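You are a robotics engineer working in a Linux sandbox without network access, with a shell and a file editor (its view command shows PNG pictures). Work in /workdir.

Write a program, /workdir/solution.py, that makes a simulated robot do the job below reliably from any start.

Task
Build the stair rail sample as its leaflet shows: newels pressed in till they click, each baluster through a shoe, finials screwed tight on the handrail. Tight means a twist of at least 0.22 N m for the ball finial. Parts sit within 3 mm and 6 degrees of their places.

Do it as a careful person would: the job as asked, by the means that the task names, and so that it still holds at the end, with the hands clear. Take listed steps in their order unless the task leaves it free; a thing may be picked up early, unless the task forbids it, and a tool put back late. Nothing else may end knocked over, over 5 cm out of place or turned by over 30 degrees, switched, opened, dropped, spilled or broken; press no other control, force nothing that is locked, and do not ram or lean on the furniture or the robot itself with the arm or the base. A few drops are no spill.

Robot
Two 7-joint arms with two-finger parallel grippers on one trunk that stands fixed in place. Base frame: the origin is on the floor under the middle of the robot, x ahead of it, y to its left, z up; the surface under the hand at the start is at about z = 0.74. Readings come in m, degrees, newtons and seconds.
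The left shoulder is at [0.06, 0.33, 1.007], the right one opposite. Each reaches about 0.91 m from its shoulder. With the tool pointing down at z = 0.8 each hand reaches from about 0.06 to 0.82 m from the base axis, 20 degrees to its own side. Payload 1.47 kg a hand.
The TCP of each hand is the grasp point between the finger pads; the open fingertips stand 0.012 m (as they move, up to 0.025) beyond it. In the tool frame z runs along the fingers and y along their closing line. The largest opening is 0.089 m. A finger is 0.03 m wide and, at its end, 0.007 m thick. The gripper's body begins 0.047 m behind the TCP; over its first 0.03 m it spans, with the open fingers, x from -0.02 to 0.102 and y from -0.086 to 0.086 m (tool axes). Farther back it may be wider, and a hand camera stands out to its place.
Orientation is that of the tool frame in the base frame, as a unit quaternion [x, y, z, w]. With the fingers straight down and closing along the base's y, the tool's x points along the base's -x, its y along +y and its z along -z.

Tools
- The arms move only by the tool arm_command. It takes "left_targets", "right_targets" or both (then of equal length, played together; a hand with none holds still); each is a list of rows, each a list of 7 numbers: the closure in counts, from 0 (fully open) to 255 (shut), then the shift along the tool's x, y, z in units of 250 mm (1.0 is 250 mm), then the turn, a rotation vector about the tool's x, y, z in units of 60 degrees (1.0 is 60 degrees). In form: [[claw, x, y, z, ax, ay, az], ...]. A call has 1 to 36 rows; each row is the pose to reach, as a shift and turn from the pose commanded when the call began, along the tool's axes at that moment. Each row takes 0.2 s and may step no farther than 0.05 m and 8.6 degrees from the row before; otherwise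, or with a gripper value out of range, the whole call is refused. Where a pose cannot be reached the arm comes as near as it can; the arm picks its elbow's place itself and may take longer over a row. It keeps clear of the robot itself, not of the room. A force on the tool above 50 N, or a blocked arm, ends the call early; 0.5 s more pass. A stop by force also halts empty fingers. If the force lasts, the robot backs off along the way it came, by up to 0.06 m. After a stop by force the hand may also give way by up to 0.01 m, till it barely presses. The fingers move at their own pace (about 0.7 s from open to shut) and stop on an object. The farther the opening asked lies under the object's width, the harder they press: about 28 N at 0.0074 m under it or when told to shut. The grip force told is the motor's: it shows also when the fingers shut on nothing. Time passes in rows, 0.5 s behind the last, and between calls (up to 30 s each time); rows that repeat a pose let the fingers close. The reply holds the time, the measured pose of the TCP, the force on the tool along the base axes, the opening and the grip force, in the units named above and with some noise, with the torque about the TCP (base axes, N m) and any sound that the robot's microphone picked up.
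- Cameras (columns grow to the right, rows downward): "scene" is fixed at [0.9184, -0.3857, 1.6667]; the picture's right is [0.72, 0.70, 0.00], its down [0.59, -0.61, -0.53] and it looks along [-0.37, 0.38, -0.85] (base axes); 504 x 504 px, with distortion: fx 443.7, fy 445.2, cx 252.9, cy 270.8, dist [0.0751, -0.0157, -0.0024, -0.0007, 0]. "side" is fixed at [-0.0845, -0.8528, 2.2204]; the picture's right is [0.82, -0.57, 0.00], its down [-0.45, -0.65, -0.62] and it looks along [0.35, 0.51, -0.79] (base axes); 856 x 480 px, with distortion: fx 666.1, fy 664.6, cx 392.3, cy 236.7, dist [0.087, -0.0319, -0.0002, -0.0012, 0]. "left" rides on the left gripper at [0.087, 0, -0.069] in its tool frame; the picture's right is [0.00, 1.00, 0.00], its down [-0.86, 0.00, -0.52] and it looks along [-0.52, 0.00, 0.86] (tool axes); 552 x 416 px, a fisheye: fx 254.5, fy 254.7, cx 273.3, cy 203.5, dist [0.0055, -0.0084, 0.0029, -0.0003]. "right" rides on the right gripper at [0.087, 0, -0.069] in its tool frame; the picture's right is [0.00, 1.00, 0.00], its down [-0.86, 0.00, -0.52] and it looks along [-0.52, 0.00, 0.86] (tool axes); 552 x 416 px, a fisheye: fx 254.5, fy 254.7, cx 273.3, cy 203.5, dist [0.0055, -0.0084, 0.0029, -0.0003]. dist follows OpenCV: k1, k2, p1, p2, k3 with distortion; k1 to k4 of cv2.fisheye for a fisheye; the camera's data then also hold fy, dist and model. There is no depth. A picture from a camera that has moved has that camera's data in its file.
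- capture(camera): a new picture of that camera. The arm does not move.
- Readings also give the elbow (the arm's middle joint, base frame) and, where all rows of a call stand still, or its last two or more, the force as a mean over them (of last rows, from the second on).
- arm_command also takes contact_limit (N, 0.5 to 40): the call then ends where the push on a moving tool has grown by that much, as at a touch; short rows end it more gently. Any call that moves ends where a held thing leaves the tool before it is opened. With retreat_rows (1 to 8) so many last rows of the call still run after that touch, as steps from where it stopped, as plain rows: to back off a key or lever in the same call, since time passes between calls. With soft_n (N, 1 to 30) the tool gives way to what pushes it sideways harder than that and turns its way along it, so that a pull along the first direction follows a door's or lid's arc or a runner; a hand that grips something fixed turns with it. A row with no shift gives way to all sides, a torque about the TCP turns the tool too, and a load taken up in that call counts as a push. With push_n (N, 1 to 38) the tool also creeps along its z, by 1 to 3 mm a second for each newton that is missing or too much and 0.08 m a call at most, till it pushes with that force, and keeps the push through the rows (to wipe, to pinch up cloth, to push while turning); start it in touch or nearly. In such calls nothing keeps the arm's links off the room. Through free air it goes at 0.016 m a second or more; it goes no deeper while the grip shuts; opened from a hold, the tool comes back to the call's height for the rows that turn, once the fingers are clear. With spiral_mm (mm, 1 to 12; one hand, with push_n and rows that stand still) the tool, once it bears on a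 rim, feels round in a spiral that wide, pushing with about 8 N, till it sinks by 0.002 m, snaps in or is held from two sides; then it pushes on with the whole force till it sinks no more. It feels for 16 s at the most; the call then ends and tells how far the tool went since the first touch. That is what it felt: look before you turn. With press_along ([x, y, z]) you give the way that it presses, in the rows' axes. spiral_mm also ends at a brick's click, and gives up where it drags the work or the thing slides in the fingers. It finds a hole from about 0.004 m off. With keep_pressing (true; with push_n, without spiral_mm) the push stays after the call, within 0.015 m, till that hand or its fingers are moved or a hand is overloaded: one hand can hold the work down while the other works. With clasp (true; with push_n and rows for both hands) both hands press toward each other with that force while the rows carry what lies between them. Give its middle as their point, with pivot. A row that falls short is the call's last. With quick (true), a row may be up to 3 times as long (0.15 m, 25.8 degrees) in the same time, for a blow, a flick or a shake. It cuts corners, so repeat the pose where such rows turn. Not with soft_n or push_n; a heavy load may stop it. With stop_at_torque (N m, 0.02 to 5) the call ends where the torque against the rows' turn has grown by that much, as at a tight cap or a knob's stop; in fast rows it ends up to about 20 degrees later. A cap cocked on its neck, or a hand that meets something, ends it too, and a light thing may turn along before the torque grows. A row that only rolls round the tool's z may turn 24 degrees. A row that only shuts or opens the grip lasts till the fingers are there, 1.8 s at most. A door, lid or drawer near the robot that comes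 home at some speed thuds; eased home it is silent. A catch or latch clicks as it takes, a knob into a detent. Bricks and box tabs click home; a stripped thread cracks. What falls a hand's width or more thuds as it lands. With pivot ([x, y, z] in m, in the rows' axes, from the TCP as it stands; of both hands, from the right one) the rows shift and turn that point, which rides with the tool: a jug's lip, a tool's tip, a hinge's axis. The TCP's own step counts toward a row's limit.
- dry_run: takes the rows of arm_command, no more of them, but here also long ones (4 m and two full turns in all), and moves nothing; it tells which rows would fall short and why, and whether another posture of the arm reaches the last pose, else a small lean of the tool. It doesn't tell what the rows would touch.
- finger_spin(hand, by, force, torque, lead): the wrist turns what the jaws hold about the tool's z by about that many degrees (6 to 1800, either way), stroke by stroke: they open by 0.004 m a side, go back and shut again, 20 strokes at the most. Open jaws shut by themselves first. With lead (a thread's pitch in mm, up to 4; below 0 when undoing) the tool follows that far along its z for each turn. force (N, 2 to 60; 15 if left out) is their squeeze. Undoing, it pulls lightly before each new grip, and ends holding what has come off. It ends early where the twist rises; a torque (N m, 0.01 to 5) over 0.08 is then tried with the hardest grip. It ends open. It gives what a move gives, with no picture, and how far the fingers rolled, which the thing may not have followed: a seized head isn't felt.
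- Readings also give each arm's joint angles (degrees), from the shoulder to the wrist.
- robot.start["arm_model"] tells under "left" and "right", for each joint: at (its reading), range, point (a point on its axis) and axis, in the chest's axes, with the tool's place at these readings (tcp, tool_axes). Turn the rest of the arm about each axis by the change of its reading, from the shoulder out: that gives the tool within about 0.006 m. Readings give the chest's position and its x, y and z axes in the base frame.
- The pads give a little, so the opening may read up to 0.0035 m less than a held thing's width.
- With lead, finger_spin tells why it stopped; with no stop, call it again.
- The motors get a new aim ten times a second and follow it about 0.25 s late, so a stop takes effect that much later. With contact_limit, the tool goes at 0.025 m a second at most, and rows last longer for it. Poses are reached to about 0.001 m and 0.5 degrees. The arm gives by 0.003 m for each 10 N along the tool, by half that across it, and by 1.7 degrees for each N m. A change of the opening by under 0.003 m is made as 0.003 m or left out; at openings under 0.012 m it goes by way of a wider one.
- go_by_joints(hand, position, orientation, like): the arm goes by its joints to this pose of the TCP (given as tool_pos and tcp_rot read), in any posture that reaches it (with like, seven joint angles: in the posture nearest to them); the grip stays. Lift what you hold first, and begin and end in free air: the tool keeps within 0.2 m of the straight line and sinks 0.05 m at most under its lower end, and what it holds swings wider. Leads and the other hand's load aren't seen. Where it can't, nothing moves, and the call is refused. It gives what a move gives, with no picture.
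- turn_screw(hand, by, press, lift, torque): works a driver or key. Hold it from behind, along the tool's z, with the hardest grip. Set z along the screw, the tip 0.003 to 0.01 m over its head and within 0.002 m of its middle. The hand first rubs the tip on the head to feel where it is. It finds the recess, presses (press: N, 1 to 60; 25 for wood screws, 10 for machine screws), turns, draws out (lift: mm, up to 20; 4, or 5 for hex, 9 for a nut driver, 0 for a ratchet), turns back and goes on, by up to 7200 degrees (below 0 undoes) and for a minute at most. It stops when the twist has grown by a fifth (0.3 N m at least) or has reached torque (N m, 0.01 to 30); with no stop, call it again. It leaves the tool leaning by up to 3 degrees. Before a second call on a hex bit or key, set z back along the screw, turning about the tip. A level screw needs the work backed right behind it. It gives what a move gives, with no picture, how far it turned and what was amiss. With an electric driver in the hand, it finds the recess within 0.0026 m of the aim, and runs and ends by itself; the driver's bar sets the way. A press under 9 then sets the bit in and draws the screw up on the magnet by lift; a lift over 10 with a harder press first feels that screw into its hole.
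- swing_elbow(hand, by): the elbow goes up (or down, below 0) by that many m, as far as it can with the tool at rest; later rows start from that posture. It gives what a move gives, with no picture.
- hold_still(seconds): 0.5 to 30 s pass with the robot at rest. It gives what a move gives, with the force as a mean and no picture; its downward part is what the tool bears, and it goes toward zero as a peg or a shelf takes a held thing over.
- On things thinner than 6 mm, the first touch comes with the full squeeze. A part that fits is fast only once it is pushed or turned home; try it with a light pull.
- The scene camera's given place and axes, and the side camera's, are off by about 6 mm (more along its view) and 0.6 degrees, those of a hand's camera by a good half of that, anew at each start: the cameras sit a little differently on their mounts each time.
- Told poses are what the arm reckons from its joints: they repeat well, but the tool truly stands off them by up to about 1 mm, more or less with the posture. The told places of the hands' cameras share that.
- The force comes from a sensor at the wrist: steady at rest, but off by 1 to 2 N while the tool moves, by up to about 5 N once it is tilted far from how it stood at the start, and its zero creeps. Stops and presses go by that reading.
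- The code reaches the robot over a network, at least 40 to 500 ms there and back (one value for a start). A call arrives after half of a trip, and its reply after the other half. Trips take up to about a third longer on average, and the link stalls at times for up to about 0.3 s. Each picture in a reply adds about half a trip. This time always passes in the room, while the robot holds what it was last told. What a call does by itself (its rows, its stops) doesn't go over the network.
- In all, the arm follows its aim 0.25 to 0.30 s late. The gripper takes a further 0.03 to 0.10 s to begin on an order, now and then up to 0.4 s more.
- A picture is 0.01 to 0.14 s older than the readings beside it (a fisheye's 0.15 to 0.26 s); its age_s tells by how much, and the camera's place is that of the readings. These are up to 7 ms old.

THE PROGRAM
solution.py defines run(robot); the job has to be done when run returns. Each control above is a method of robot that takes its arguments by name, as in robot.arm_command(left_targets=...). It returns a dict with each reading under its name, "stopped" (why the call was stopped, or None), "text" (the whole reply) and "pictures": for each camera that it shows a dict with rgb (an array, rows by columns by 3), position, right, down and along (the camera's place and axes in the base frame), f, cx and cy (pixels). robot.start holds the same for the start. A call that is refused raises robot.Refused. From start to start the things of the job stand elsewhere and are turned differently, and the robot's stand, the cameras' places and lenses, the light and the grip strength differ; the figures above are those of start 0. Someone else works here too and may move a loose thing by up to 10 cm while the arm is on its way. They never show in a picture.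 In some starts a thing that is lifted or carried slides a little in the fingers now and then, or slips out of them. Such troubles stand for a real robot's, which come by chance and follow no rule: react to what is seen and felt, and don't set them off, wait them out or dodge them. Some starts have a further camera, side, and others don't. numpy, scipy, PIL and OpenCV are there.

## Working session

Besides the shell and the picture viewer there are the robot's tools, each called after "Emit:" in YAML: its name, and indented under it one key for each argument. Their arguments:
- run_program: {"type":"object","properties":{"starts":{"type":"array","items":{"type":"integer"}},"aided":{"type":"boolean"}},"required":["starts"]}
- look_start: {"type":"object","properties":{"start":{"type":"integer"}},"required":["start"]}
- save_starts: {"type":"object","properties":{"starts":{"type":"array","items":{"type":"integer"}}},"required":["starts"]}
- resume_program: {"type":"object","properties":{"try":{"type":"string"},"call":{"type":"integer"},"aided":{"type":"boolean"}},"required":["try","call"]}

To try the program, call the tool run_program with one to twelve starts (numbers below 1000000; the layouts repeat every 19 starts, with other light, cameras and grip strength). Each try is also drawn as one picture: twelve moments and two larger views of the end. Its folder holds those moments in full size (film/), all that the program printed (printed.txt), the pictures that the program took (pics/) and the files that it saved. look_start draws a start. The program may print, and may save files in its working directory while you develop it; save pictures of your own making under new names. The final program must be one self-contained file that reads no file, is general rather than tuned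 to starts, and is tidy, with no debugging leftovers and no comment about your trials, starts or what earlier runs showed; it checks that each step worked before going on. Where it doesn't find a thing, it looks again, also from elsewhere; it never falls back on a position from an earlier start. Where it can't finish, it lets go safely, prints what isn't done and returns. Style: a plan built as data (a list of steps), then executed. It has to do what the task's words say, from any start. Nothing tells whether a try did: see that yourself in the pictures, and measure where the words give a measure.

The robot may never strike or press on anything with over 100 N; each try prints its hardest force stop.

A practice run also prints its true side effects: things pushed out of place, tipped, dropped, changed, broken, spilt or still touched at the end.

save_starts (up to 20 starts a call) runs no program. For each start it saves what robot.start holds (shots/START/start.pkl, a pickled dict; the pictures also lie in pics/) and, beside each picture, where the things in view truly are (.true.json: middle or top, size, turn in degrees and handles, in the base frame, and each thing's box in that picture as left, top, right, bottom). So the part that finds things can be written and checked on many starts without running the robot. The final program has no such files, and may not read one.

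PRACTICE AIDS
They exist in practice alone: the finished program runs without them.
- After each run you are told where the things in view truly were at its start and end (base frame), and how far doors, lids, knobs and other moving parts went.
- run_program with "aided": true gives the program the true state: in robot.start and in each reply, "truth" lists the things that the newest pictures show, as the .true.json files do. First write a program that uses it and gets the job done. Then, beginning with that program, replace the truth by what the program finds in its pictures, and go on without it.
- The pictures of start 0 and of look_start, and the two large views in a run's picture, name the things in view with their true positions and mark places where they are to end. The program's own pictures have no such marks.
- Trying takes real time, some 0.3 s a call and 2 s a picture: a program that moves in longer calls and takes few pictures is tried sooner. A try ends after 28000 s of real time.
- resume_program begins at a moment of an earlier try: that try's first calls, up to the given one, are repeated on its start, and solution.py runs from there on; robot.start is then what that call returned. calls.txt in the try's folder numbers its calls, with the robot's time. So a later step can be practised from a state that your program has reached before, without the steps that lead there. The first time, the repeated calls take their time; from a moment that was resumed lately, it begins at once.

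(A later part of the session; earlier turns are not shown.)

```bash
cd /workdir; cat src/00_head.py src/10_shapes.py
```

```text
"""Builds the stair rail sample with two arms and the cameras on their hands.

The hands survey the table, calibrate their cameras on it and fit edge models to the parts. The plan
is a list of steps; each step looks again, moves one part along a checked path and verifies the result.
Lengths are in metres (part drawings in millimetres), angles in degrees, poses are 4 x 4 matrices.
"""
import itertools
from collections import namedtuple

import cv2
import numpy as np
from scipy.optimize import least_squares
from scipy.sparse.csgraph import dijkstra
from scipy.spatial.transform import Rotation

MM = 0.001
TABLE = 0.74
HANDS = ("left", "right")


# ---------------------------------------------------------------- geometry

def unit(v):
    v = np.asarray(v, float)
    return v / (np.linalg.norm(v, axis=-1, keepdims=True) + 1e-12)


def frame(axes=np.eye(3), origin=(0, 0, 0)):
    pose = np.eye(4)
    pose[:3, :3], pose[:3, 3] = axes, origin
    return pose


def shift(x=0.0, y=0.0, z=0.0):
    return frame(origin=(x, y, z))


def turn(axis, degrees):
    return frame(Rotation.from_euler(axis, degrees, degrees=True).as_matrix())


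def inverse(pose):
    return frame(pose[:3, :3].T, -pose[:3, :3].T @ pose[:3, 3])


def carry(pose, points):
    return np.asarray(points) @ pose[:3, :3].T + pose[:3, 3]


def squared(axes):
    """The rotation matrix nearest to a rounded one."""
    u, _, vt = np.linalg.svd(np.asarray(axes, float))
    return u @ vt


def nudged(pose, twist, pivot):
    """The pose after a shift twist[:3] and a turn twist[3:] (radians) about the pivot."""
    axes = Rotation.from_rotvec(twist[3:]).as_matrix()
    return frame(axes, pivot + twist[:3] - axes @ pivot) @ pose


def angle_between(a, b):
    """Degrees of turn from one pose to another."""
    cosine = (np.sum(a[:3, :3] * b[:3, :3]) - 1) / 2
    return float(np.degrees(np.arccos(np.clip(cosine, -1, 1))))


def distance(a, b):
    return float(np.linalg.norm(a[:3, 3] - b[:3, 3]))


def tool_pose(position, yaw, tilt=0.0):
    """A tool that points down, turned by yaw and leaning by tilt (above 0: camera on top)."""
    return shift(*position) @ turn("z", yaw) @ turn("y", 180 + tilt)


def box_table(rows):
    """Boxes given in millimetres as (x0, x1, y0, y1, z0, z1), as (poses, half sizes)."""
    spans = np.array(rows, float).reshape(-1, 3, 2) * MM
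    return np.array([shift(*middle) for middle in spans.mean(2)]), np.abs(np.diff(spans)[..., 0]) / 2


def placed(pose, boxes):
    return pose @ boxes[0], boxes[1]


def joined(tables):
    return tuple(np.concatenate(column) for column in zip(*tables))


def gaps(poses, halves, room, far=0.04):
    """For boxes poses[..., k] with half sizes halves[k]: the gap to the nearest box of the room, at most far."""
    shape, (room_poses, room_halves) = poses.shape[:-2], room
    halves = np.broadcast_to(halves, shape + (3,)).reshape(-1, 3)
    poses = poses.reshape(-1, 4, 4)
    result = np.full(len(poses), far)
    room_axes = room_poses[:, :3, :3].transpose(2, 1, 0)
    apart = poses[:, :3, 3] @ room_axes - np.sum(room_axes * room_poses[:, :3, 3].T, 1, keepdims=True)
    outside = np.sum(np.maximum(np.abs(apart) - room_halves.T[:, None], 0) ** 2, 0)
    mine, theirs = np.nonzero(outside < (np.linalg.norm(halves, axis=1)[:, None] + far) ** 2)
    t, a, b = apart[:, mine, theirs].T, room_halves[theirs], halves[mine]
    axes = room_poses[theirs, :3, :3].transpose(0, 2, 1) @ poses[mine, :3, :3]
    size = np.abs(axes)
    gap = np.maximum((np.abs(t) - a - np.einsum("nij,nj->ni", size, b)).max(1),
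                     (np.abs(np.einsum("ni,nij->nj", t, axes)) - b - np.einsum("ni,nij->nj", a, size)).max(1))
    i, j = [1, 2, 0], [2, 0, 1]
    across = np.abs(t[:, j, None] * axes[:, i] - t[:, i, None] * axes[:, j]) - a[:, i, None] * size[:, j] \
        - a[:, j, None] * size[:, i] - b[:, None, i] * size[:, :, j] - b[:, None, j] * size[:, :, i]
    length = np.sqrt(np.maximum(1 - axes ** 2, 1e-9))
    np.minimum.at(result, mine, np.maximum(gap, np.where(length > 0.05, across / length, -1).max((1, 2))))
    return result.reshape(shape)


# ---------------------------------------------------------------- the parts as drawings

def oblong(z, length, width=None, x=0.0, y=0.0):
    a, b = length / 2, (width or length) / 2
    return np.array([[x + a, y + b, z], [x - a, y + b, z], [x - a, y - b, z], [x + a, y - b, z]])


def circle(z, radius, x=0.0, y=0.0, corners=16):
    t = np.arange(corners) * 2 * np.pi / corners
    radius = radius * (1 + 1 / np.cos(np.pi / corners)) / 2
    return np.stack([x + radius * np.cos(t), y + radius * np.sin(t), np.full(corners, float(z))], 1)


def squares(*sections):
    return [oblong(z, side) for z, side in sections]


def turned(*sections, x=0.0, corners=16):
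    return [circle(z, radius, x, corners=corners) for z, radius in sections]


def moulding(half_length, *profile):
    """A bar along x; its profile (y, z) runs anticlockwise."""
    return [np.array([[x, y, z] for y, z in profile], float) for x in (-half_length, half_length)]


SILHOUETTE, STEP, CREASE = 0, 1, 2
WOOD, IRON, WHITE, STEEL = range(4)


class Shape:
    """A rigid thing: stacks of rings for its look, marks on its faces and boxes for its bulk.

    solids: (material, rings); marks: (outline, face normal, is the inside brighter); hollow: rings of a bore.
    """

    def __init__(self, solids, boxes, marks=(), hollow=None, spacing=3.0, turns=1):
        self.material = solids[0][0]
        self.boxes = box_table(boxes)
        self.turns = turns
        self.labels = [np.array(outline) * MM for outline, _, brighter in marks if brighter]
        self._edges, self._hulls = [], []
        for material, rings in solids:
            self._add_solid(material, np.array(rings, float), hollow)
        for outline, normal, brighter in marks:
            self._add_mark(np.array(outline, float), np.array(normal, float), brighter)
        self._sample(spacing)
        most = max(len(hull) for hull in self._hulls)
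        self.planes = np.array([np.resize(hull, (most, 4)) for hull in self._hulls]) * [1, 1, 1, MM]
        self.corners = np.concatenate([np.concatenate(rings) for _, rings in solids]) * MM
        self.middle = (self.corners.min(0) + self.corners.max(0)) / 2
        self.radius = np.linalg.norm(self.corners - self.middle, axis=1).max()

    def _add_solid(self, material, rings, hollow):
        axis = unit(rings[-1].mean(0) - rings[0].mean(0))
        normals, centres = self._faces(rings)
        for k in range(len(rings) - 1):
            sides = np.c_[normals[k], np.sum(normals[k] * centres[k], 1)]
            ends = [[*-axis, -axis @ rings[k, 0]], [*axis, axis @ rings[k + 1, 0]]]
            if hollow is None and axis @ (rings[k + 1, 0] - rings[k, 0]) > 0.01:
                self._hulls.append(np.r_[sides, ends])
        if hollow is None:
            return self._add_skin(material, rings, axis)
        bore = np.array(hollow, float)
        self._add_skin(material, np.r_[bore[:1], rings, bore[::-1]], None)
        sides = np.c_[normals.reshape(-1, 3), np.sum(normals * centres, 2).ravel()]
        for normal, centre in zip(*[faces[0] for faces in self._faces(bore)]):
            self._hulls.append(np.r_[sides, [[*-axis, -axis @ rings[0, 0]], ends[1], [*-normal, -normal @ centre]]])

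    @staticmethod
    def _faces(rings):
        beside = np.roll(rings, -1, 1)
        normals = unit(np.cross(beside[1:] - rings[:-1], rings[1:] - beside[:-1]))
        return normals, (rings[:-1] + rings[1:] + beside[:-1] + beside[1:]) / 4

    def _add_skin(self, material, rings, axis):
        """Edges with the two faces that meet there; without an axis the rings close on themselves."""
        normals, centres = self._faces(rings)
        count, corners = rings.shape[:2]
        for k, j in itertools.product(range(count), range(corners)):
            a, b = rings[k, j], rings[k, (j + 1) % corners]
            if k < count - 1:
                self._edges.append((a, rings[k + 1, j], normals[k, j - 1], normals[k, j],
                                    centres[k, j - 1], centres[k, j], material, corners < 12, 0))
            if axis is None and k == count - 1:
                continue
            below = (normals[k - 1, j], centres[k - 1, j]) if k or axis is None else (-axis, rings[0].mean(0))
            above = (normals[k, j], centres[k, j]) if k < count - 1 else (axis, rings[k].mean(0))
            self._edges.append((a, b, below[0], above[0], below[1], above[1], material, True, 0))

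    def _add_mark(self, outline, normal, brighter):
        middle = outline.mean(0)
        for a, b in zip(outline, np.roll(outline, -1, 0)):
            beyond = a + b - middle
            sides = (middle, beyond) if brighter else (beyond, middle)
            self._edges.append((a, b, normal, normal, *sides, self.material, False, 1))

    def _sample(self, spacing):
        a, b, n1, n2, c1, c2, material, crisp, mark = (np.array(column) for column in zip(*self._edges))
        length = np.linalg.norm(b - a, axis=1)
        along = unit(b - a)
        into = [unit(c - a - along * np.sum((c - a) * along, 1, keepdims=True)) for c in (c1, c2)]
        counts = np.maximum(1, np.round(length / spacing)).astype(int)
        edge = np.repeat(np.arange(len(a)), counts)
        share = np.concatenate([(np.arange(n) + 0.5) / n for n in counts])
        self.points = (a[edge] + (b - a)[edge] * share[:, None]) * MM
        self.along, self.length = along[edge], (length / counts)[edge] * MM
        self.normals, self.into = np.stack([n1, n2], 1)[edge], np.stack(into, 1)[edge]
        self.sharp = (crisp & (np.sum(n1 * n2, 1) < 0.93))[edge]
        self.stuff, self.mark = material[edge], mark[edge] > 0

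    def hides(self, eye, points, slack=0.0003):
        """Which of the points lie behind this thing as seen from the eye (all in its own frame)."""
        rays = points - eye
        reach = np.clip((rays @ (self.middle - eye)) / np.sum(rays * rays, 1), 0, 1)
        near = np.linalg.norm(eye + rays * reach[:, None] - self.middle, axis=1) < self.radius
        hidden = np.zeros(len(points), bool)
        if near.any():
            room = (self.planes[..., 3] - slack - self.planes[..., :3] @ eye)[..., None]
            rate = self.planes[..., :3] @ rays[near].T
            crossing = room / np.where(np.abs(rate) < 1e-12, 1e-12, rate)
            enter = np.where(rate < -1e-12, crossing, 0).max(1)
            leave = np.where(rate > -1e-12, crossing, 1).min(1)
            hidden[near] = (np.maximum(enter, 0) < np.minimum(leave, 1)).any(0)
        return hidden

    def contains(self, points, slack=0.0):
        return ((self.planes[..., :3] @ points.T) < self.planes[..., 3:] + slack).all(1).any(0)

    def alike(self):
        """The turns that leave the thing looking the same."""
        return [turn("z", 360 * k / self.turns) for k in range(self.turns)]


UP, DOWNWARD = (0, 0, 1), (0, 0, -1)
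BALUSTER_HOLES, NEWEL_HOLES, DOWELS = (-102, -34, 34, 102), (-170, 170), (-68, 68)


def newel_shape(material, body, marks=()):
    return Shape([*[(material, rings) for rings in body], (material, squares((0, 24), (22, 24))),
                  (STEEL, turned((180, 4), (233, 4), corners=12))],
                 [(-12, 12, -12, 12, 0, 22), (-21, 21, -21, 21, 22, 180), (-4, 4, -4, 4, 180, 233)],
                 marks, spacing=4, turns=4)


def flutes():
    face = [np.array([[21, y - 1.4, 62], [21, y + 1.4, 62], [21, y + 1.4, 162], [21, y - 1.4, 162]])
            for y in (-9, 0, 9)]
    return [(carry(turn("z", yaw), outline), carry(turn("z", yaw), (1, 0, 0)), False)
            for yaw in (0, 90, 180, 270) for outline in face]


def skirt_shape(material):
    walls = [(-29.5, 29.5, 21.7, 29.5, 0, 26), (-29.5, 29.5, -29.5, -21.7, 0, 26)]
    walls += [(y0, y1, x0, x1, z0, z1) for x0, x1, y0, y1, z0, z1 in walls]
    return Shape([(material, squares((0, 59), (17.5, 59), (26, 49.5)))], walls, hollow=squares((0, 43.5), (26, 43.5)), turns=4)


def baluster_shape(ornament, radius):
    return Shape([(IRON, squares((0, 12.7), (182, 12.7))), (IRON, turned((182, 4), (189, 4), (193, 2), corners=12)),
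                  (IRON, turned(*ornament))],
                 [(-6.4, 6.4, -6.4, 6.4, 0, 182), (-4, 4, -4, 4, 182, 193),
                  (-radius, radius, -radius, radius, ornament[0][0], ornament[-1][0])], spacing=4, turns=4)


BASE = Shape(
    [(WOOD, moulding(210, (50, 0), (50, 32), (-58, 32), (-63, 31), (-67, 27), (-68, 22), (-66, 16), (-50, 0))),
     *[(WOOD, turned((32, 4), (47, 4), x=x, corners=12)) for x in DOWELS]],
    [(-210, 210, -68, 50, 0, 32), (-72, -64, -4, 4, 32, 47), (64, 72, -4, 4, 32, 47)],
    [*[(oblong(32, 14, x=x), UP, False) for x in BALUSTER_HOLES],
     *[(oblong(32, 25.4, x=x), UP, False) for x in NEWEL_HOLES],
     (oblong(32, 132, 17, y=-41.5), UP, True), (oblong(32, 50, 12, x=-172, y=-42), UP, True)], spacing=5)
SHOE_RAIL = Shape(
    [(WOOD, [oblong(0, 273.4, 45.5), oblong(15.6, 273.4, 45.5)])], [(-137, 137, -23, 23, 0, 16)],
    [mark for z, normal in ((16, UP), (0, DOWNWARD)) for mark in
     [*[(oblong(z, 14, x=x), normal, False) for x in BALUSTER_HOLES],
      *[(circle(z, 4.5, x, corners=8), normal, False) for x in DOWELS]]], spacing=4, turns=2)
HANDRAIL = Shape(
    [(WOOD, moulding(200, (23, 0), (25.2, 9), (25.2, 32), (23.5, 37), (19, 40),
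                     (-19, 40), (-23.5, 37), (-25.2, 32), (-25.2, 9), (-23, 0)))],
    [(-200, 200, -26, 26, 0, 40)],
    [(circle(z, 5, x, corners=8), normal, False) for x in NEWEL_HOLES for z, normal in ((40, UP), (0, DOWNWARD))],
    spacing=5, turns=2)
SHOE = Shape([(IRON, squares((0, 32), (9.5, 32), (22, 21)))], [(-16, 16, -16, 16, 0, 22)], spacing=2, turns=4)
TWISTED = baluster_shape(((80, 6), (86, 7.6), (146, 7.6), (152, 6)), 8)
KNUCKLE = baluster_shape(((96, 6.5), (101, 9), (107, 8.5), (115, 13), (121, 13), (129, 8.5), (135, 9), (140, 6.5)), 13)
WHITE_NEWEL = newel_shape(WHITE, [squares((22, 42), (178, 42), (180, 39))], flutes())
OAK_NEWEL = newel_shape(WOOD, [
    squares((22, 42), (62, 42), (71, 30)), squares((140, 30), (148, 42), (178, 42), (180, 39)),
    turned((71, 14), (75, 17.5), (81, 14), (93, 18.7), (128, 13.5), (135, 17.5), (140, 14))])
WHITE_SKIRT, OAK_SKIRT = skirt_shape(WHITE), skirt_shape(WOOD)
FINIAL = Shape(
    [(WOOD, turned((0, 15.5), (15.2, 15.5), (17, 10),
                   *[(34.4 + 17.6 * np.sin(t), 17.6 * np.cos(t)) for t in np.radians(range(-54, 90, 17))]))],
    [(-14, 14, -14, 14, 0, 18), (-15.5, 15.5, -15.5, 15.5, 18, 52)],
    [(circle(0, 4.5, corners=8), DOWNWARD, False)], spacing=2.5, turns=24)
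BALL = np.array([0, 0, 34.4]) * MM
RACK = Shape([(WOOD, [oblong(0, 240, 70), oblong(38, 240, 70)])], [(-120, 120, -35, 35, 0, 38)], spacing=5, turns=2)
STAND = Shape([(WOOD, [oblong(0, 170, 70), oblong(30, 170, 70)])], [(-85, 85, -35, 35, 0, 30)],
              [(oblong(30, 26, x=x), UP, False) for x in (-45, 45)], spacing=5, turns=2)
LEAFLET = Shape(
    [(WHITE, moulding(210, (0, 0), (1, 0), (154, 265.5), (153, 266)))],
    [(-210, 210, 19 * k, 200, 0, 33.3 * (k + 1)) for k in range(8)],
    [([(x, 0.5 * up, 0.866 * up) for x, up in ((9, 21), (193, 21), (193, 73), (9, 73))], (0, -0.866, 0.5), False)],
    spacing=10)
LEAFLET_PICTURE = Shape([(WOOD, [oblong(z, 195, 60, x=101, y=23) for z in (0, 42)])], [(9, 193, 0, 46, 0, 42)])


def finger_tip(opening):
    """How far the fingertips stand beyond the TCP; the fingers swing on links of 55 mm."""
    return (np.sqrt(55 ** 2 - (opening / MM / 2 - 9) ** 2) - 30) * MM


def gripper_rows(opening):
    """The hand as boxes in the tool frame (millimetres); the first four are the fingers."""
    y, tip = opening / MM / 2, finger_tip(opening) / MM
    side = [(-16, 16, y, y + 8, tip - 12, tip), (-16, 16, y, y + 14, tip - 62, tip - 12),
            (-12, 12, y, y + 24, tip - 75, tip - 50), (-9, 9, 30, y * 0.8 + 54, tip - 105, tip - 62)]
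    rows = [row for x0, x1, y0, y1, z0, z1 in side for row in ((x0, x1, y0, y1, z0, z1), (x0, x1, -y1, -y0, z0, z1))]
    return rows + [(-22, 30, -53, 53, -80, -45), (-38, 38, -55, 55, -170, -80), (-58, -30, -20, 20, -122, -82),
                   (72, 113, -16, 16, -100, -65), (35, 90, -12, 12, -130, -85)]
```

```bash
cd /workdir; cat src/20_view.py src/30_fit.py
```

```text
# ---------------------------------------------------------------- pictures

def told_pose(picture):
    return frame(squared([picture["right"], picture["down"], picture["along"]]).T, picture["position"])


class View:
    """A hand camera's picture with its place; mount is the camera's own error, colour its white."""

    def __init__(self, picture, tool, opening, mount=np.eye(4), colour=None):
        self.rgb = np.asarray(picture["rgb"], np.float32)
        self.told = told_pose(picture)
        self.focal = np.array([picture["f"], picture["fy"]])
        self.centre = np.array([picture["cx"], picture["cy"]])
        self.lens = np.array(picture["dist"], float)
        self.tool, self.opening = tool, opening
        self.place(mount)
        self.free = self._free_pixels()
        self.balance(self.table_colour() if colour is None else colour)

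    def place(self, mount):
        self.pose = self.told @ mount
        self.eye = self.pose[:3, 3]

    def project(self, points):
        x, y, z = np.moveaxis((points - self.eye) @ self.pose[:3, :3], -1, 0)
        radius = np.hypot(x, y) + 1e-9
        t = np.minimum(np.arctan2(radius, z), 1.6)
        k, t2 = self.lens, t * t
        scale = t * (1 + t2 * (k[0] + t2 * (k[1] + t2 * (k[2] + t2 * k[3])))) / radius
        return np.stack([x * scale * self.focal[0] + self.centre[0], y * scale * self.focal[1] + self.centre[1]], -1)

    @staticmethod
    def read(image, pixels, mode=cv2.INTER_LINEAR):
        grid = np.asarray(pixels, np.float32)
        values = cv2.remap(image, grid.reshape(len(grid), -1, 2), None, mode)
        return values.reshape(grid.shape[:-1] + image.shape[2:])

    def _free_pixels(self):
        """Where the picture shows the room: inside the lens's circle and not the hand itself."""
        height, width = self.rgb.shape[:2]
        v, u = np.mgrid[:height, :width]
        free = (np.hypot(u - self.centre[0], v - self.centre[1]) < 0.49 * width).astype(np.uint8)
        free[:2], free[int(0.86 * height):], free[:, :2], free[:, -2:] = 0, 0, 0, 0
        for row in gripper_rows(self.opening)[:8]:
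            spans = [np.linspace(low, high, 4) * MM for low, high in np.reshape(row, (3, 2))]
            pixels = self.project(carry(self.tool, np.array(list(itertools.product(*spans)))))
            cv2.fillConvexPoly(free, cv2.convexHull(pixels.round().astype(np.int32)), 0)
        return cv2.erode(free, np.ones((5, 5), np.uint8))

    def _table_pixels(self):
        pixels = self.project(table_grid(0.008)).reshape(-1, 1, 2)
        colours = self.read(self.rgb, pixels)[self.read(self.free, pixels, cv2.INTER_NEAREST) > 0] + 1
        return colours[colours.sum(1) > 150] if len(colours) > 200 else self.rgb[self.free > 0] + 1

    def table_colour(self):
        colours = self._table_pixels()
        warmth = (colours[:, 0] - colours[:, 2]) / colours.sum(1)
        grey = np.median(colours[warmth < np.percentile(warmth, 20) + 0.05], 0)
        return grey / grey.mean()

    def balance(self, colour):
        """Two channels, lightness and warmth, in which the table reads about (1, 0)."""
        colours = self._table_pixels() / colour
        grey = colours[np.abs(colours[:, 0] - colours[:, 2]) < 0.06 * colours.sum(1)]
        level = np.clip(np.median(grey), 90, 200) if len(grey) > 50 else 140
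        red, green, blue = np.moveaxis(self.rgb / (colour * level).astype(np.float32), -1, 0)
        self.tones = cv2.GaussianBlur(np.dstack([(red + green + blue) / 3, red - blue]), (0, 0), 0.6)


def stuff_of(tones):
    """How much lightness and warmth look like wood, iron and white paint, each from 0 to 1."""
    light, warmth = tones[..., 0], tones[..., 1] / (tones[..., 0] + 0.1)
    wood = np.clip((warmth - 0.15) / 0.3, 0, 1)
    iron = np.clip((0.6 - light) / 0.25, 0, 1) * (1 - wood)
    white = np.clip((light - 0.95) / 0.4, 0, 1) * (1 - wood)
    return np.stack([wood, iron, white], -1)


AREA = np.array([[0.2, 1.0], [-0.7, 0.72]])


def table_grid(step, z=TABLE, area=AREA):
    xs, ys = (np.arange(low, high, step, dtype=np.float32) for low, high in area)
    return np.stack(np.broadcast_arrays(xs[:, None], ys[None], np.float32(z)), -1)


# ---------------------------------------------------------------- calibration of a hand's camera

def table_matches(views, reach):
    """Spots of the table's grain found in two views each: (view, view, ray, ray), rays in camera axes."""
    grid, half, grains, usable = table_grid(MM), 12, [], []
    for view in views:
        pixels = view.project(grid)
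        tones = view.read(view.tones, pixels, cv2.INTER_CUBIC)
        rays = unit(grid - view.eye)
        bare = (stuff_of(cv2.GaussianBlur(tones, (0, 0), 1.5))[..., :2].sum(-1) < 0.15) & (rays[..., 2] < -0.6)
        bare &= (rays @ view.pose[:3, 2] > 0.55) & (view.read(view.free, pixels, cv2.INTER_NEAREST) > 0)
        usable.append(cv2.erode(bare.astype(np.uint8), np.ones((2 * half + 5,) * 2, np.uint8), borderValue=0))
        light = np.log(np.maximum(tones[..., 0], 0.05))
        grains.append(cv2.GaussianBlur(light, (0, 0), 1) - cv2.GaussianBlur(light, (0, 0), 6))
    found, wide = [], half + reach
    for i, j in itertools.combinations(range(len(views)), 2):
        both = np.pad((usable[i] & usable[j])[wide:-wide, wide:-wide], wide)
        spots = cv2.goodFeaturesToTrack(grains[i], 40, 0.02, 18, mask=both, blockSize=11) if both.any() else None
        for v, u in ([] if spots is None else spots.reshape(-1, 2).astype(int)):
            offset = peak_offset(cv2.matchTemplate(grains[j][u - wide:u + wide + 1, v - wide:v + wide + 1],
                                                   grains[i][u - half:u + half + 1, v - half:v + half + 1],
                                                   cv2.TM_CCOEFF_NORMED))
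            if offset is not None:
                found.append((i, j, carry(inverse(views[i].pose), grid[u, v]),
                              carry(inverse(views[j].pose), grid[u, v] + np.r_[offset, 0] * MM)))
    return found


def peak_offset(match):
    """Where a clear peak of a correlation lies from its middle, or None."""
    a, b = np.unravel_index(match.argmax(), match.shape)
    if match[a, b] < 0.75 or min(a, b) < 1 or max(a, b) > len(match) - 2:
        return None
    m = match[a - 1:a + 2, b - 1:b + 2].astype(float)
    mixed = (m[2, 2] + m[0, 0] - m[2, 0] - m[0, 2]) / 4
    curve = np.array([[m[2, 1] + m[0, 1] - 2 * m[1, 1], mixed], [mixed, m[1, 2] + m[1, 0] - 2 * m[1, 1]]])
    if np.linalg.eigvalsh(curve).max() > -0.02:
        return None
    return np.array([a, b]) - len(match) // 2 - np.linalg.solve(curve, [m[2, 1] - m[0, 1], m[1, 2] - m[1, 0]]) / 2


def calibrate(views):
    """The camera's mount error that makes all views agree on the table, and their misfit (None: too little seen)."""
    told, spread = np.array([view.told for view in views]), np.repeat([0.004, 0.008], 3)
    error, misfit = np.zeros(6), None
    for reach in (16, 5):
        matches = table_matches(views, reach)
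        if len(matches) < 60:
            break
        first, second, rays_first, rays_second = (np.array(column) for column in zip(*matches))

        def residuals(scaled):
            poses = told @ nudged(np.eye(4), scaled * spread, np.zeros(3))
            spots = []
            for index, rays in ((first, rays_first), (second, rays_second)):
                eye, way = poses[index, :3, 3], np.einsum("nij,nj->ni", poses[index, :3, :3], rays)
                spots.append(eye[:, :2] + way[:, :2] * ((TABLE - eye[:, 2]) / way[:, 2])[:, None])
            return np.r_[(spots[0] - spots[1]).ravel() / 0.0003, scaled]

        for loss in ("soft_l1", "cauchy"):
            result = least_squares(residuals, error, loss=loss)
            error = result.x
        misfit = float(np.median(np.abs(result.fun))) * 0.0003
        for view in views:
            view.place(nudged(np.eye(4), error * spread, np.zeros(3)))
    return nudged(np.eye(4), error * spread, np.zeros(3)), misfit


# ---------------------------------------------------------------- fitting a drawing to pictures

class Part:
    """A thing in the room; seat is its pose on the base once it has been built in."""

    def __init__(self, name, shape, pose=None):
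        self.name, self.shape, self.pose, self.seat = name, shape, pose, None

    @property
    def middle(self):
        return carry(self.pose, self.shape.middle)


class Outline:
    """The edges of a thing that a view should show, with what the picture holds across each of them."""
    STEP = 0.5

    def __init__(self, shape, pose, view, others, reach):
        eye = carry(inverse(pose), view.eye)
        facing = np.einsum("nkj,nj->nk", shape.normals, unit(eye - shape.points))
        front = facing > 0.02
        rim = (front[:, 0] != front[:, 1]) & ~shape.mark
        plain = (shape.stuff != IRON) | (np.linalg.norm(eye - shape.points, axis=1) < 0.15)
        inner = (shape.sharp | shape.mark) & (facing.min(1) > 0.15) & plain
        keep = np.flatnonzero(rim | inner)
        points = carry(pose, shape.points[keep])
        pixels = view.project(points)
        shown = view.read(view.free, np.r_[pixels, [[0, 0]]][:, None], cv2.INTER_NEAREST)[:-1, 0] > 0
        for thing, place in [(shape, pose)] + [(other.shape, other.pose) for other in others]:
            back = inverse(place)
            shown[shown] = ~thing.hides(carry(back, view.eye), carry(back, points[shown]))
        keep, self.points, self.pixels = keep[shown], points[shown], pixels[shown]
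        self.count = len(keep)
        if not self.count:
            return
        upward = shape.normals[keep] @ pose[2, :3]
        self.stuff = shape.stuff[keep]
        stepped = (shape.mark[keep] | (np.abs(upward[:, 0] - upward[:, 1]) > 0.6)) & (self.stuff != IRON)
        self.kind = np.where(rim[keep], SILHOUETTE, np.where(stepped, STEP, CREASE))
        side = np.where(rim[keep], front[keep, 1], upward[:, 1] > upward[:, 0] + 0.01).astype(int)
        self.lit = upward[np.arange(self.count), side] > 0.6
        self.motion = np.stack([view.project(self.points + step) - self.pixels for step in np.eye(3) * 1e-4], -1) / 1e-4
        along, inward = (np.einsum("nij,nj->ni", self.motion, way @ pose[:3, :3].T)
                         for way in (shape.along[keep], shape.into[keep, side]))
        self.weight = np.minimum(np.linalg.norm(along, axis=1) * shape.length[keep] / 3, 1.5)
        along = unit(along)
        self.normal = along[:, ::-1] * [1, -1]
        self.normal *= np.where(np.sum(self.normal * inward, 1) < 0, -1, 1)[:, None]
        self._read(view, along, reach)

    def _read(self, view, along, reach):
        offsets = np.arange(-reach - 2, reach + 2.1, self.STEP)
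        line = self.pixels[:, None] + offsets[:, None] * self.normal[:, None]
        tones = sum(view.read(view.tones, line + k * along[:, None]) for k in (-1.2, 0, 1.2)) / 3
        light, warmth = np.moveaxis((tones[:, 5:-3] - tones[:, 3:-5]), -1, 0)
        self.inside, outside = stuff_of(tones[:, 8:]), stuff_of(tones[:, :-8])
        rim = np.select([self.stuff[:, None] == k for k in (WOOD, IRON, WHITE)],
                        [np.maximum(warmth, 0) * 1.3 + np.abs(light) * outside[..., 1] + outside[..., 0]
                         * np.hypot(light, warmth) * self.inside[..., 0],
                         np.maximum(-light, 0) * (1 - self.inside[..., 0]),
                         np.where(self.lit[:, None], np.maximum(light, 0), np.abs(light)) + np.maximum(-warmth, 0)],
                        np.abs(light) + np.maximum(-warmth, 0))
        self.evidence = np.select([self.kind[:, None] == SILHOUETTE, self.kind[:, None] == STEP],
                                  [rim, np.maximum(light, 0)], np.abs(light) * (0.7 + 1.5 * self.inside[..., 1]))
        self.evidence *= view.read(view.free, line[:, 4:-4], cv2.INTER_NEAREST)

    def slopes(self, pivot):
        """How far each edge moves along its normal, in pixels, for a twist about the pivot."""
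        push = np.einsum("ni,nij->nj", self.normal, self.motion)
        return np.c_[push, np.cross(self.points - pivot, push)]


def peaks_of(evidence):
    """Offsets (pixels) and strengths (0 to 1) of the edges found along each line."""
    before, here, after = evidence[:, :-2], evidence[:, 1:-1], evidence[:, 2:]
    top = (here > before) & (here >= after)
    fine = np.where(top, (after - before) / (2 * (2 * here - before - after) + 1e-9), 0)
    offsets = (np.arange(here.shape[1]) - here.shape[1] // 2 + fine) * Outline.STEP
    return offsets, np.where(top, here ** 2 / (here ** 2 + 0.07 ** 2), 0)


def freedom(shifts, turns, axes=np.eye(3)):
    """Columns of twists, one spread long each: shifts (mm) along and turns (degrees) about the axes."""
    spread = np.r_[np.array(shifts) * MM, np.radians(turns)]
    return (np.kron(np.eye(2), axes) * spread)[:, spread > 0]


def on_table(millimetres, degrees):
    return freedom((millimetres, millimetres, 0), (0, 0, degrees))


def outlines(shape, pose, views, others, reach):
    found = [Outline(shape, pose, view, others, reach) for view in views]
    return [outline for outline in found if outline.count]


def gathered(seen, name):
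    return np.concatenate([getattr(outline, name) for outline in seen])


def evened(weight, slopes):
    """Weights that give every direction of motion the same say, so that a bar's ends count like its sides."""
    normal = slopes.T @ (slopes * weight[:, None])
    normal += 0.02 * np.trace(normal) / len(normal) * np.eye(len(normal))
    return weight * np.sum(slopes @ np.linalg.inv(normal) * slopes, 1)


def fit(shape, start, views, free, others=(), pivot=None, search=True):
    """The pose near start, within the given freedom, whose edges lie on those in the views."""
    pivot = carry(start, shape.middle) if pivot is None else pivot
    amounts, pose = np.zeros(free.shape[1]), start
    for stage, width in enumerate((None, 1.5, 0.8) if search else (1.5, 0.8)):
        seen = outlines(shape, pose, views, others, 5 if width else 24)
        if not seen:
            break
        slopes = np.concatenate([outline.slopes(pivot) for outline in seen]) @ free
        evidence, weight = gathered(seen, "evidence"), gathered(seen, "weight")
        if width is None:
            amounts = searched(evidence, slopes, evened(weight, slopes))
        else:
            amounts = amounts + settled(evidence, slopes, weight, amounts, width)
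        pose = nudged(start, free @ amounts, pivot)
    return pose


def searched(evidence, slopes, weight):
    """The amounts, out of many tried, that bring most edges onto evidence."""
    rng = np.random.default_rng(0)
    rows, weight = np.unique(rng.choice(len(weight), 600, p=weight / weight.sum()), return_counts=True)
    evidence, slopes = evidence[rows], slopes[rows]
    strength = (evidence ** 2 / (evidence ** 2 + 0.1 ** 2)).astype(np.float32)
    best, middle = np.zeros(slopes.shape[1]), evidence.shape[1] // 2
    for scale, count, blur in ((1.0, 2500, 3.0), (0.3, 500, 2.0), (0.1, 300, 1.0)):
        smooth = np.pad(cv2.GaussianBlur(strength, (15, 1), blur), ((0, 0), (1, 1)))
        tries = best + scale * np.r_[[best * 0], rng.normal(size=(count, len(best)))]
        index = np.clip(np.round(tries @ slopes.T / Outline.STEP).astype(int) + middle + 1, 0, smooth.shape[1] - 1)
        score = smooth[np.arange(len(weight)), index] @ weight / weight.sum() - 0.004 * np.sum(tries ** 2, 1)
        best = tries[score.argmax()]
    return best


def settled(evidence, slopes, weight, amounts, width):
    """The robust least-squares step that draws each edge to the peaks near it."""
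    offsets, strength = peaks_of(evidence)
    step = np.zeros(len(amounts))
    for _ in range(8):
        misses = offsets - (slopes @ step)[:, None]
        belief = strength * np.exp(-0.5 * (misses / width) ** 2)
        belief /= belief.sum(1, keepdims=True) + 0.15
        trust = weight / (2 * width ** 2)
        normal = slopes.T @ (slopes * (belief.sum(1) * trust)[:, None]) + np.eye(len(step))
        step += np.linalg.solve(normal, slopes.T @ (np.sum(belief * misses, 1) * trust) - amounts - step)
    return step


def support(shape, pose, views, others=()):
    """The share of a thing's edges that the views bear out, and how many edges they could show."""
    seen = outlines(shape, pose, views, others, 3)
    if not seen:
        return 0.0, 0.0
    offsets, strength = peaks_of(gathered(seen, "evidence"))
    borne = (strength * np.exp(-0.5 * (offsets / 1.1) ** 2)).max(1)
    weight, stuff = gathered(seen, "weight"), gathered(seen, "stuff")
    wood, iron, _ = gathered(seen, "inside")[:, 6].T
    colour = np.select([stuff == WOOD, stuff == IRON, stuff == WHITE], [wood, iron, 1 - wood - iron], 1 - wood)
    rim = weight * (gathered(seen, "kind") == SILHOUETTE)
    right_colour = min(1.0, colour @ rim / (rim.sum() + 1e-9) / 0.7)
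    say = evened(weight, np.concatenate([outline.slopes(pose[:3, 3])[:, :2] for outline in seen]))
    return float(borne @ say / say.sum() * right_colour), float(weight.sum())
```

```bash
cd /workdir; cat src/35_find.py src/40_chain.py src/45_arm.py
```

```text
# ---------------------------------------------------------------- finding things

class Rest:
    """One way in which a thing may lie on the table, and the heights (mm) at which it is told best."""

    def __init__(self, shape, heights, tipped=0.0, about="y", turns=None):
        pose = turn(about, tipped) @ shift(*-shape.middle)
        self.pose = shift(z=TABLE - carry(pose, shape.corners)[:, 2].min()) @ pose
        self.shape, self.heights = shape, heights
        self.turns = turns or (shape.turns if tipped % 180 == 0 else 1)
        self.reach = np.linalg.norm(carry(self.pose, shape.corners)[:, :2], axis=1).max()

    def at(self, x, y, yaw):
        return shift(x, y) @ turn("z", yaw) @ self.pose

    def stencil(self, height, step):
        """A picture of its section, above 0 within and below 0 in a band around it."""
        half = int(self.reach / step) + 6
        spots = table_grid(step / 3, TABLE + (height - 1) * MM, np.array([[-half - 1 / 3, half + 0.5]] * 2) * step)
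        section = self.shape.contains(carry(inverse(self.pose), spots.reshape(-1, 3))).reshape(spots.shape[:2])
        section = section.astype(np.uint8)
        for label in self.shape.labels:
            corners = (carry(self.pose, label) - spots[0, 0])[:, 1::-1] * 3 / step
            cv2.fillConvexPoly(section, corners.round().astype(np.int32), 0)
        band = cv2.dilate(section, cv2.getStructuringElement(cv2.MORPH_ELLIPSE, (19, 19))) - section
        both = section / max(section.sum(), 1) - band / max(band.sum(), 1)
        return 9 * cv2.resize(both.astype(np.float32), (2 * half + 1,) * 2, interpolation=cv2.INTER_AREA)


# For each shape: the ways in which it is laid out, then the ways in which it may come down after a fall.
RESTS = {
    BASE: ([Rest(BASE, [32])], []),
    HANDRAIL: ([Rest(HANDRAIL, [32])], [Rest(HANDRAIL, [42], 90, "x"), Rest(HANDRAIL, [32], 180, "x")]),
    SHOE_RAIL: ([Rest(SHOE_RAIL, [16])], [Rest(SHOE_RAIL, [42], 90, "x", turns=2)]),
    STAND: ([Rest(STAND, [26])], []),
    RACK: ([Rest(RACK, [32])], []),
    LEAFLET: ([Rest(LEAFLET_PICTURE, [42])], []),
    SHOE: ([Rest(SHOE, [8, 16])], [Rest(SHOE, [16], 180), Rest(SHOE, [16], 90), Rest(SHOE, [16], 114)]),
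    FINIAL: ([Rest(FINIAL, [16], 88)], [Rest(FINIAL, [8, 32])]),
    WHITE_NEWEL: ([Rest(WHITE_NEWEL, [42], 90), Rest(WHITE_NEWEL, [180])], []),
    OAK_NEWEL: ([Rest(OAK_NEWEL, [26], 90), Rest(OAK_NEWEL, [42, 100, 180])], []),
    TWISTED: ([], [Rest(TWISTED, [8], 89.5)]),
    KNUCKLE: ([], [Rest(KNUCKLE, [8], 86.5)]),
    **{skirt: ([Rest(skirt, [26])], [Rest(skirt, [26], 180), Rest(skirt, [32], 100)])
       for skirt in (WHITE_SKIRT, OAK_SKIRT)},
}


def clearest(views, point, count):
    """The views that show a point best."""
    def merit(view):
        shown = view.read(view.free, view.project(point)[None, None], cv2.INTER_NEAREST)[0, 0]
        return (0.2 + shown) * (unit(point - view.eye) @ view.pose[:3, 2]) / np.linalg.norm(point - view.eye)
    return sorted(views, key=merit, reverse=True)[:count]


class Search:
    """Looks for things in a set of views: stencils on level slices of the room suggest, edges decide."""
    STEP = 0.002

    def __init__(self, views, area=AREA):
        self.views, self.area, self.slices = views, area, {}

    def slice(self, height):
        if height not in self.slices:
            grid = table_grid(self.STEP, TABLE + height * MM, self.area)
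            total, weights = 0, 0.02
            for view in self.views:
                pixels = view.project(grid)
                weight = np.clip(-unit(grid - view.eye)[..., 2:] - 0.4, 0, 1) ** 2
                weight *= view.read(view.free, pixels, cv2.INTER_NEAREST)[..., None]
                total, weights = total + stuff_of(view.read(view.tones, pixels)) * weight, weights + weight
            self.slices[height] = (total / weights).astype(np.float32)
        return self.slices[height]

    def suggestions(self, rest, count, known):
        """Poses away from the known things at which the thing's sections match the slices best."""
        coarse = 2 if rest.reach > 0.13 else 1
        step = self.STEP * coarse
        maps = [np.ascontiguousarray(cv2.blur(self.slice(height), (2 * coarse - 1,) * 2)[::coarse, ::coarse,
                                                                                         rest.shape.material])
                for height in rest.heights]
        stencils = [rest.stencil(height, step) for height in rest.heights]
        period, size = 360 / rest.turns, stencils[0].shape
        yaws = np.linspace(0, period, int(np.ceil(period / min(15, np.degrees(2 * step / rest.reach)))), False)
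        best, best_yaw = np.full(maps[0].shape, -1.0), np.zeros(maps[0].shape)
        for yaw in yaws:
            spin = cv2.getRotationMatrix2D((size[0] // 2, size[0] // 2), yaw, 1)
            score = sum(cv2.filter2D(image, -1, cv2.warpAffine(stencil, spin, size), borderType=cv2.BORDER_REPLICATE)
                        for image, stencil in zip(maps, stencils)) / len(maps)
            best_yaw[score > best], best = yaw, np.maximum(best, score)
        heart = (np.argwhere(stencils[0] > 0).mean(0) - size[0] // 2) * step
        reversed_ = shift(*2 * heart) @ turn("z", 180)
        best[best < cv2.dilate(best, np.ones((7, 7)))] = -1
        for other in known:
            corners = (carry(other.pose, other.shape.corners)[:, :2] - self.area[:, 0]) / step
            cv2.fillConvexPoly(best, cv2.convexHull(corners[:, ::-1].round().astype(np.int32)), -1.0)
        for _ in range(count):
            u, v = np.unravel_index(best.argmax(), best.shape)
            if best[u, v] < 0.08:
                return
            x, y = self.area[:, 0] + np.array([u, v]) * step
            yield rest.at(x, y, best_yaw[u, v])
            if rest.turns == 1:
                yield shift(x, y) @ turn("z", best_yaw[u, v]) @ reversed_ @ rest.pose
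            cv2.circle(best, (int(v), int(u)), int(max(0.02, rest.reach / 3) / step), -1.0, -1)

    def candidates(self, shape, known, fallen=False, count=6):
        """(support, pose) of places where the thing may be, clear of the known things, the best first."""
        found = []
        for rest in RESTS[shape][0] + (RESTS[shape][1] if fallen else []):
            free = [pose for pose in self.suggestions(rest, 5 * count, known) if not overlaps(shape, pose, known)]
            for pose in free[:count * (2 if rest.turns == 1 else 1)]:
                views = clearest(self.views, carry(pose, shape.middle), 6)
                doubt = 8 if shape is LEAFLET else 5
                pose = fit(shape, pose, views, on_table(doubt, np.degrees(doubt * MM / rest.reach)), known)
                if shape is FINIAL and rest.turns == 1:
                    pose = fit(shape, swung_round(pose, views, known), views, on_table(2, 10), known)
                share, edges = support(shape, pose, views, known)
                found.append((share * min(1, edges / 40), pose))
        return sorted(found, key=lambda item: -item[0])


def swung_round(pose, views, known):
    """A lying finial turned about its ball to where the views show its collar."""
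    ball = carry(pose, BALL)
    return max((nudged(pose, np.radians([0, 0, 0, 0, 0, yaw]), ball) for yaw in range(0, 360, 20)),
               key=lambda tried: support(FINIAL, tried, views, known)[0])


# What lies on the table, the most telling first: (name, shape, how many).
KIT = [("base", BASE, 1), ("leaflet", LEAFLET, 1), ("handrail", HANDRAIL, 1), ("shoe rail", SHOE_RAIL, 1),
       ("newel stand", STAND, 1), ("oak newel", OAK_NEWEL, 1), ("rack", RACK, 1),
       ("white newel", WHITE_NEWEL, 1), ("oak skirt", OAK_SKIRT, 1), ("white skirt", WHITE_SKIRT, 1),
       ("finial", FINIAL, 2), ("shoe", SHOE, 4)]
CONVINCING = 0.38


def balusters_in(rack, views, known):
    """The balusters that stand in the rack's four holes."""
    found = []
    for x in (-90, -30, 30, 90):
        start, options = rack.pose @ shift(x * MM, 0, 6 * MM), []
        near = clearest(views, carry(start, TWISTED.middle), 8)
        for name, shape in (("twisted baluster", TWISTED), ("knuckle baluster", KNUCKLE)):
            pose = fit(shape, start, near, on_table(1.5, 0.5), known)
            options.append((support(shape, pose, near, known)[0], Part(name, shape, pose)))
        share, part = max(options, key=lambda option: option[0])
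        if share > 0.3:
            found.append(part)
    return found


def find_kit(views, known, fallen=False):
    """Adds to the known things whatever the views show of the rest."""
    search = Search(views)
    for name, shape, count in KIT:
        missing = count - sum(part.shape is shape for part in known)
        for share, pose in search.candidates(shape, known, fallen, missing + 6) if missing else []:
            if missing and share > CONVINCING and not overlaps(shape, pose, known):
                known.append(Part(name, shape, pose))
                missing -= 1
                if shape is RACK:
                    known.extend(balusters_in(known[-1], views, known))


def overlaps(shape, pose, others, depth=0.01):
    if not others:
        return False
    return gaps(*placed(pose, shape.boxes), joined(placed(o.pose, o.shape.boxes) for o in others)).min() < -depth


# ---------------------------------------------------------------- kinematics

class Chain:
    """One arm's joints. All methods work on many postures (rows of radians) at once."""
    EASY = np.radians([[-165, 165], [-100, 105], [-150, 150], [18, 147], [-150, 150], [-82, 150], [-163, 163]])
    LINKS = np.array([[0.065, 0.065, 0.19], [0.08, 0.08, 0.08], [0.055, 0.055, 0.17], [0.062, 0.08, 0.062],
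                      [0.047, 0.047, 0.07]])

    def __init__(self, model, chest):
        self.at, self.limits = np.radians(model["at"]), np.radians(model["range"])
        self.points, self.axes = np.array(model["point"]) + chest, unit(model["axis"])
        self.tool = frame(squared(model["tool_axes"]).T, np.array(model["tcp"]) + chest)
        self.skews = np.array([np.cross(np.eye(3), axis) for axis in self.axes])
        self.shoulder = self.points[0]

    def forward(self, joints):
        """The tool's poses, and a point on and the direction of each joint's axis."""
        angles = np.atleast_2d(joints) - self.at
        turned_by, moved_by = np.tile(np.eye(3), (len(angles), 1, 1)), np.zeros((len(angles), 3))
        points, axes = [], []
        for point, axis, skew, angle in zip(self.points, self.axes, self.skews, angles.T[..., None, None]):
            points.append(turned_by @ point + moved_by)
            axes.append(turned_by @ axis)
            turned_by = turned_by @ (np.eye(3) + np.sin(angle) * skew + (1 - np.cos(angle)) * (skew @ skew))
            moved_by = points[-1] - turned_by @ point
        poses = np.tile(np.eye(4), (len(angles), 1, 1))
        poses[:, :3, :3], poses[:, :3, 3] = turned_by, moved_by
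        return poses @ self.tool, np.stack(points, 1), np.stack(axes, 1)

    def solve(self, poses, seeds, steps=12, upright=0.0, limits=None):
        """Postures near the seeds for the poses, and which arrive. upright draws the elbow up on the way."""
        joints, limits = np.array(np.atleast_2d(seeds), float), self.limits if limits is None else limits
        for step in range(steps + 1):
            tools, points, axes = self.forward(joints)
            twist = Rotation.from_matrix(poses[..., :3, :3] @ tools[:, :3, :3].transpose(0, 2, 1)).as_rotvec()
            error = np.c_[poses[..., :3, 3] - tools[:, :3, 3], 0.25 * twist]
            size = np.linalg.norm(error, axis=1, keepdims=True)
            if step == steps or (size.max() < 1e-4 and not upright):
                return joints, size[:, 0] < 0.001
            rates = np.concatenate([np.cross(axes, tools[:, None, :3, 3] - points), 0.25 * axes], 2)
            inverted = rates @ np.linalg.inv(rates.transpose(0, 2, 1) @ rates + 1e-4 * np.eye(6))
            wish = -joints * [0, 0, 1, 0, 0.05, 0, 0] * (upright if step < steps - 5 else 0)
            error = error * np.minimum(1, 0.12 / (size + 1e-9)) - np.einsum("nj,nji->ni", wish, rates)
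            joints = np.clip(joints + wish + np.einsum("nji,ni->nj", inverted, error), limits[:, 0], limits[:, 1])

    def postures(self, poses):
        """The easiest posture for each pose and its strain (infinite where there is none)."""
        wrists = poses[:, :3, 3] - 0.247 * poses[:, :3, 2] - self.shoulder
        seeds = np.tile([[0, 0.1, 0, 1.6, twist, bend, 0] for twist, bend in ((0, 1.2), (0, -0.8), (1.4, 1), (-1.4, 1))],
                        (len(poses), 1, 1))
        seeds[..., 0] = np.arctan2(wrists[:, 1:2], wrists[:, :1]) * self.axes[0, 2]
        seeds, targets = seeds.reshape(-1, 7), np.repeat(poses, 4, 0)
        roll = self.forward(seeds)[0][:, :3, :3].transpose(0, 2, 1) @ targets[:, :3, :3]
        seeds[:, 6] = -np.arctan2(roll[:, 1, 0] - roll[:, 0, 1], roll[:, 0, 0] + roll[:, 1, 1])
        joints, arrived = self.solve(targets, seeds, 24, 0.5, np.r_[self.EASY[:6], [[-9, 9]]])
        joints[:, 6] = (joints[:, 6] + np.pi) % (2 * np.pi) - np.pi
        strain = np.where(arrived, self.strain(joints), np.inf).reshape(-1, 4)
        return joints.reshape(-1, 4, 7)[np.arange(len(poses)), strain.argmin(1)], strain.min(1)

    def strain(self, joints):
        slack = np.minimum(joints - self.EASY[:, 0], self.EASY[:, 1] - joints)
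        strain = np.abs(joints) @ [0, 0, 0.5, 0, 0.2, 0, 0.05] + 0.5 * np.exp(-slack / 0.15).sum(1)
        return np.where(slack.min(1) < -1e-6, np.inf, strain)

    def follow(self, start, poses):
        """The postures that the arm takes along a line of poses, or None where it would fall short."""
        joints, path = start, []
        for pose in poses:
            joints, arrived = self.solve(pose, joints, limits=self.limits * 0.985)
            if not arrived[0] or joints[0, 3] > np.radians(152):
                return None
            path.append(joints[0])

    def links(self, joints):
        """Poses of the boxes round upper arm, elbow, forearm, wrist and flange."""
        tools, points, axes = self.forward(joints)
        poses = np.tile(np.eye(4), (len(tools), 5, 1, 1))
        upper = axes[:, 2] * np.sign(np.sum(axes[:, 2] * (points[:, 2] - points[:, 1]), 1, keepdims=True))
        fore = axes[:, 4] * np.sign(np.sum(axes[:, 4] * (points[:, 5] - points[:, 3]), 1, keepdims=True))
        for k, (middle, y, z) in enumerate([
                (points[:, 1] + 0.14 * upper, axes[:, 3], upper), (points[:, 3], axes[:, 3], fore),
                (points[:, 5] - 0.19 * fore, axes[:, 5], fore), (points[:, 5], axes[:, 5], fore),
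                (tools[:, :3, 3] - 0.235 * tools[:, :3, 2], axes[:, 5], tools[:, :3, 2])]):
            poses[:, k, :3] = np.stack([np.cross(y, z), y, z, middle], -1)
        return poses


def line(start, end, step=0.02, swing=5.0):
    """Poses on the straight way from start (left out) to end."""
    count = max(1, int(np.ceil(max(distance(start, end) / step, angle_between(start, end) / swing))))
    twist = np.r_[end[:3, 3] - start[:3, 3], Rotation.from_matrix(end[:3, :3] @ start[:3, :3].T).as_rotvec()]
    return [nudged(start, twist * k / count, start[:3, 3]) for k in range(1, count + 1)]


class Arm:
    """What the planner knows of an arm: its chain, its posture and the other arm."""

    def __init__(self, name, start):
        self.name = name
        self.chain = Chain(start["arm_model"][name], np.array(start["chest position"]))
        self.joints, self.opening = np.radians(start[name + "_joint angles"]), start[name + "_grip_width"]

    def boxes(self):
        tool = self.chain.forward(self.joints)[0][0]
        return joined([(self.chain.links(self.joints)[0], Chain.LINKS), placed(tool, box_table(gripper_rows(0.089)))])

    def link_gap(self, joints, room):
        return gaps(self.chain.links(joints)[:, 2:], Chain.LINKS[2:], room).min()

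    def clearance(self, joints, opening, room, load=None):
        """The least gap between the room and the arm, its hand and its load (boxes in the tool frame)."""
        poses, halves = joined([box_table(gripper_rows(opening)), *([load] if load else [])])
        tools = self.chain.forward(joints)[0]
        return min(gaps(tools[:, None] @ poses, halves, room).min(), self.link_gap(joints, room))

    def sweep(self, joints, poses, opening, room):
        """The postures along a short way close to things, or None if it is not clear."""
        fingers, body = hand_gaps(np.array(poses), opening, room)
        if fingers.min() < 0.001 or body.min() < 0.0035:
            return None
        path = self.chain.follow(joints, poses)
        return path if path is not None and self.link_gap(np.r_[path, [joints]], room) > 0.008 else None

    def between(self, first, last, step=0.012):
        """Postures on the straight way in joint space, so close that no point of the hand steps further."""
        count = int(np.abs(last - first) @ [0.7, 0.7, 0.4, 0.6, 0.3, 0.35, 0.2] / step / 1.5) + 2
        return np.linspace(first, last, count)

    def route(self, goal, opening, room, load=None, margin=0.02):
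        """Postures that lead clear of the room to the goal, as corners of a path, or None."""
        ends = np.array([self.joints, goal])
        tools = self.chain.forward(ends)[0]
        rng = np.random.default_rng(0)
        stops, seeds = [], []
        for k, rise in itertools.product((0, 1), (0.04, 0.09, 0.16, 0.24, 0.32)):
            inward = unit((self.chain.shoulder - tools[k, :3, 3]) * [1, 1, 0])
            stops += [shift(*inward * pull + [0, 0, rise]) @ tools[k] for pull in (0, 0.04 + rise / 2)]
            seeds += [ends[k]] * 2
        for share in rng.random(40):
            seeds.append(ends[0] + share * (ends[1] - ends[0]))
            stops.append(shift(*rng.normal((-0.05, 0, 0.15), 0.09)) @ self.chain.forward(seeds[-1])[0][0])
        nodes, arrived = self.chain.solve(np.array(stops), seeds, 20, limits=self.chain.limits * 0.96)
        nodes = np.array([*ends, *(node for node in nodes[arrived & (nodes[:, 3] < Chain.EASY[3, 1])]
                                   if self.clearance(node[None], opening, room, load) > margin)])
        places = self.chain.forward(nodes)[0][:, :3, 3]
        lengths = 0.05 + np.linalg.norm(places[:, None] - places, axis=2) \
            + 0.15 * np.linalg.norm(nodes[:, None] - nodes, axis=2)
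        tight = [min(margin, self.clearance(end[None], opening, room, load) - 0.001) for end in ends]
        checked = set()
        for _ in range(250):
            total, before = dijkstra(lengths, indices=0, return_predecessors=True)
            if np.isinf(total[1]):
                break
            path = [1]
            while path[0]:
                path.insert(0, before[path[0]])
            for a, b in zip(path, path[1:]):
                if (a, b) not in checked:
                    if not self._clear(nodes[a], nodes[b], [tight[n] if n < 2 else margin for n in (a, b)],
                                       margin, opening, room, load):
                        lengths[a, b] = lengths[b, a] = np.inf
                        break
                    checked.add((a, b))
            else:
                return nodes[path]
        return None

    def _clear(self, first, last, tight, margin, opening, room, load):
        """Whether a leg keeps the margin; near its ends, what the ends themselves keep is enough."""
        joints = self.between(first, last)
        places = self.chain.forward(joints)[0][:, :3, 3]
        needs = np.min([least + 0.15 * np.linalg.norm(places - end, axis=1)
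                        for least, end in zip(tight, places[[0, -1]])] + [np.full(len(places), margin)], 0)
        poses, halves = joined([box_table(gripper_rows(opening)), *([load] if load else [])])
        found = np.c_[gaps(self.chain.forward(joints)[0][:, None] @ poses, halves, room, margin),
                      gaps(self.chain.links(joints)[:, 2:], Chain.LINKS[2:], room, margin)]
        return bool((found.min(1) >= needs - 1e-9).all())
```

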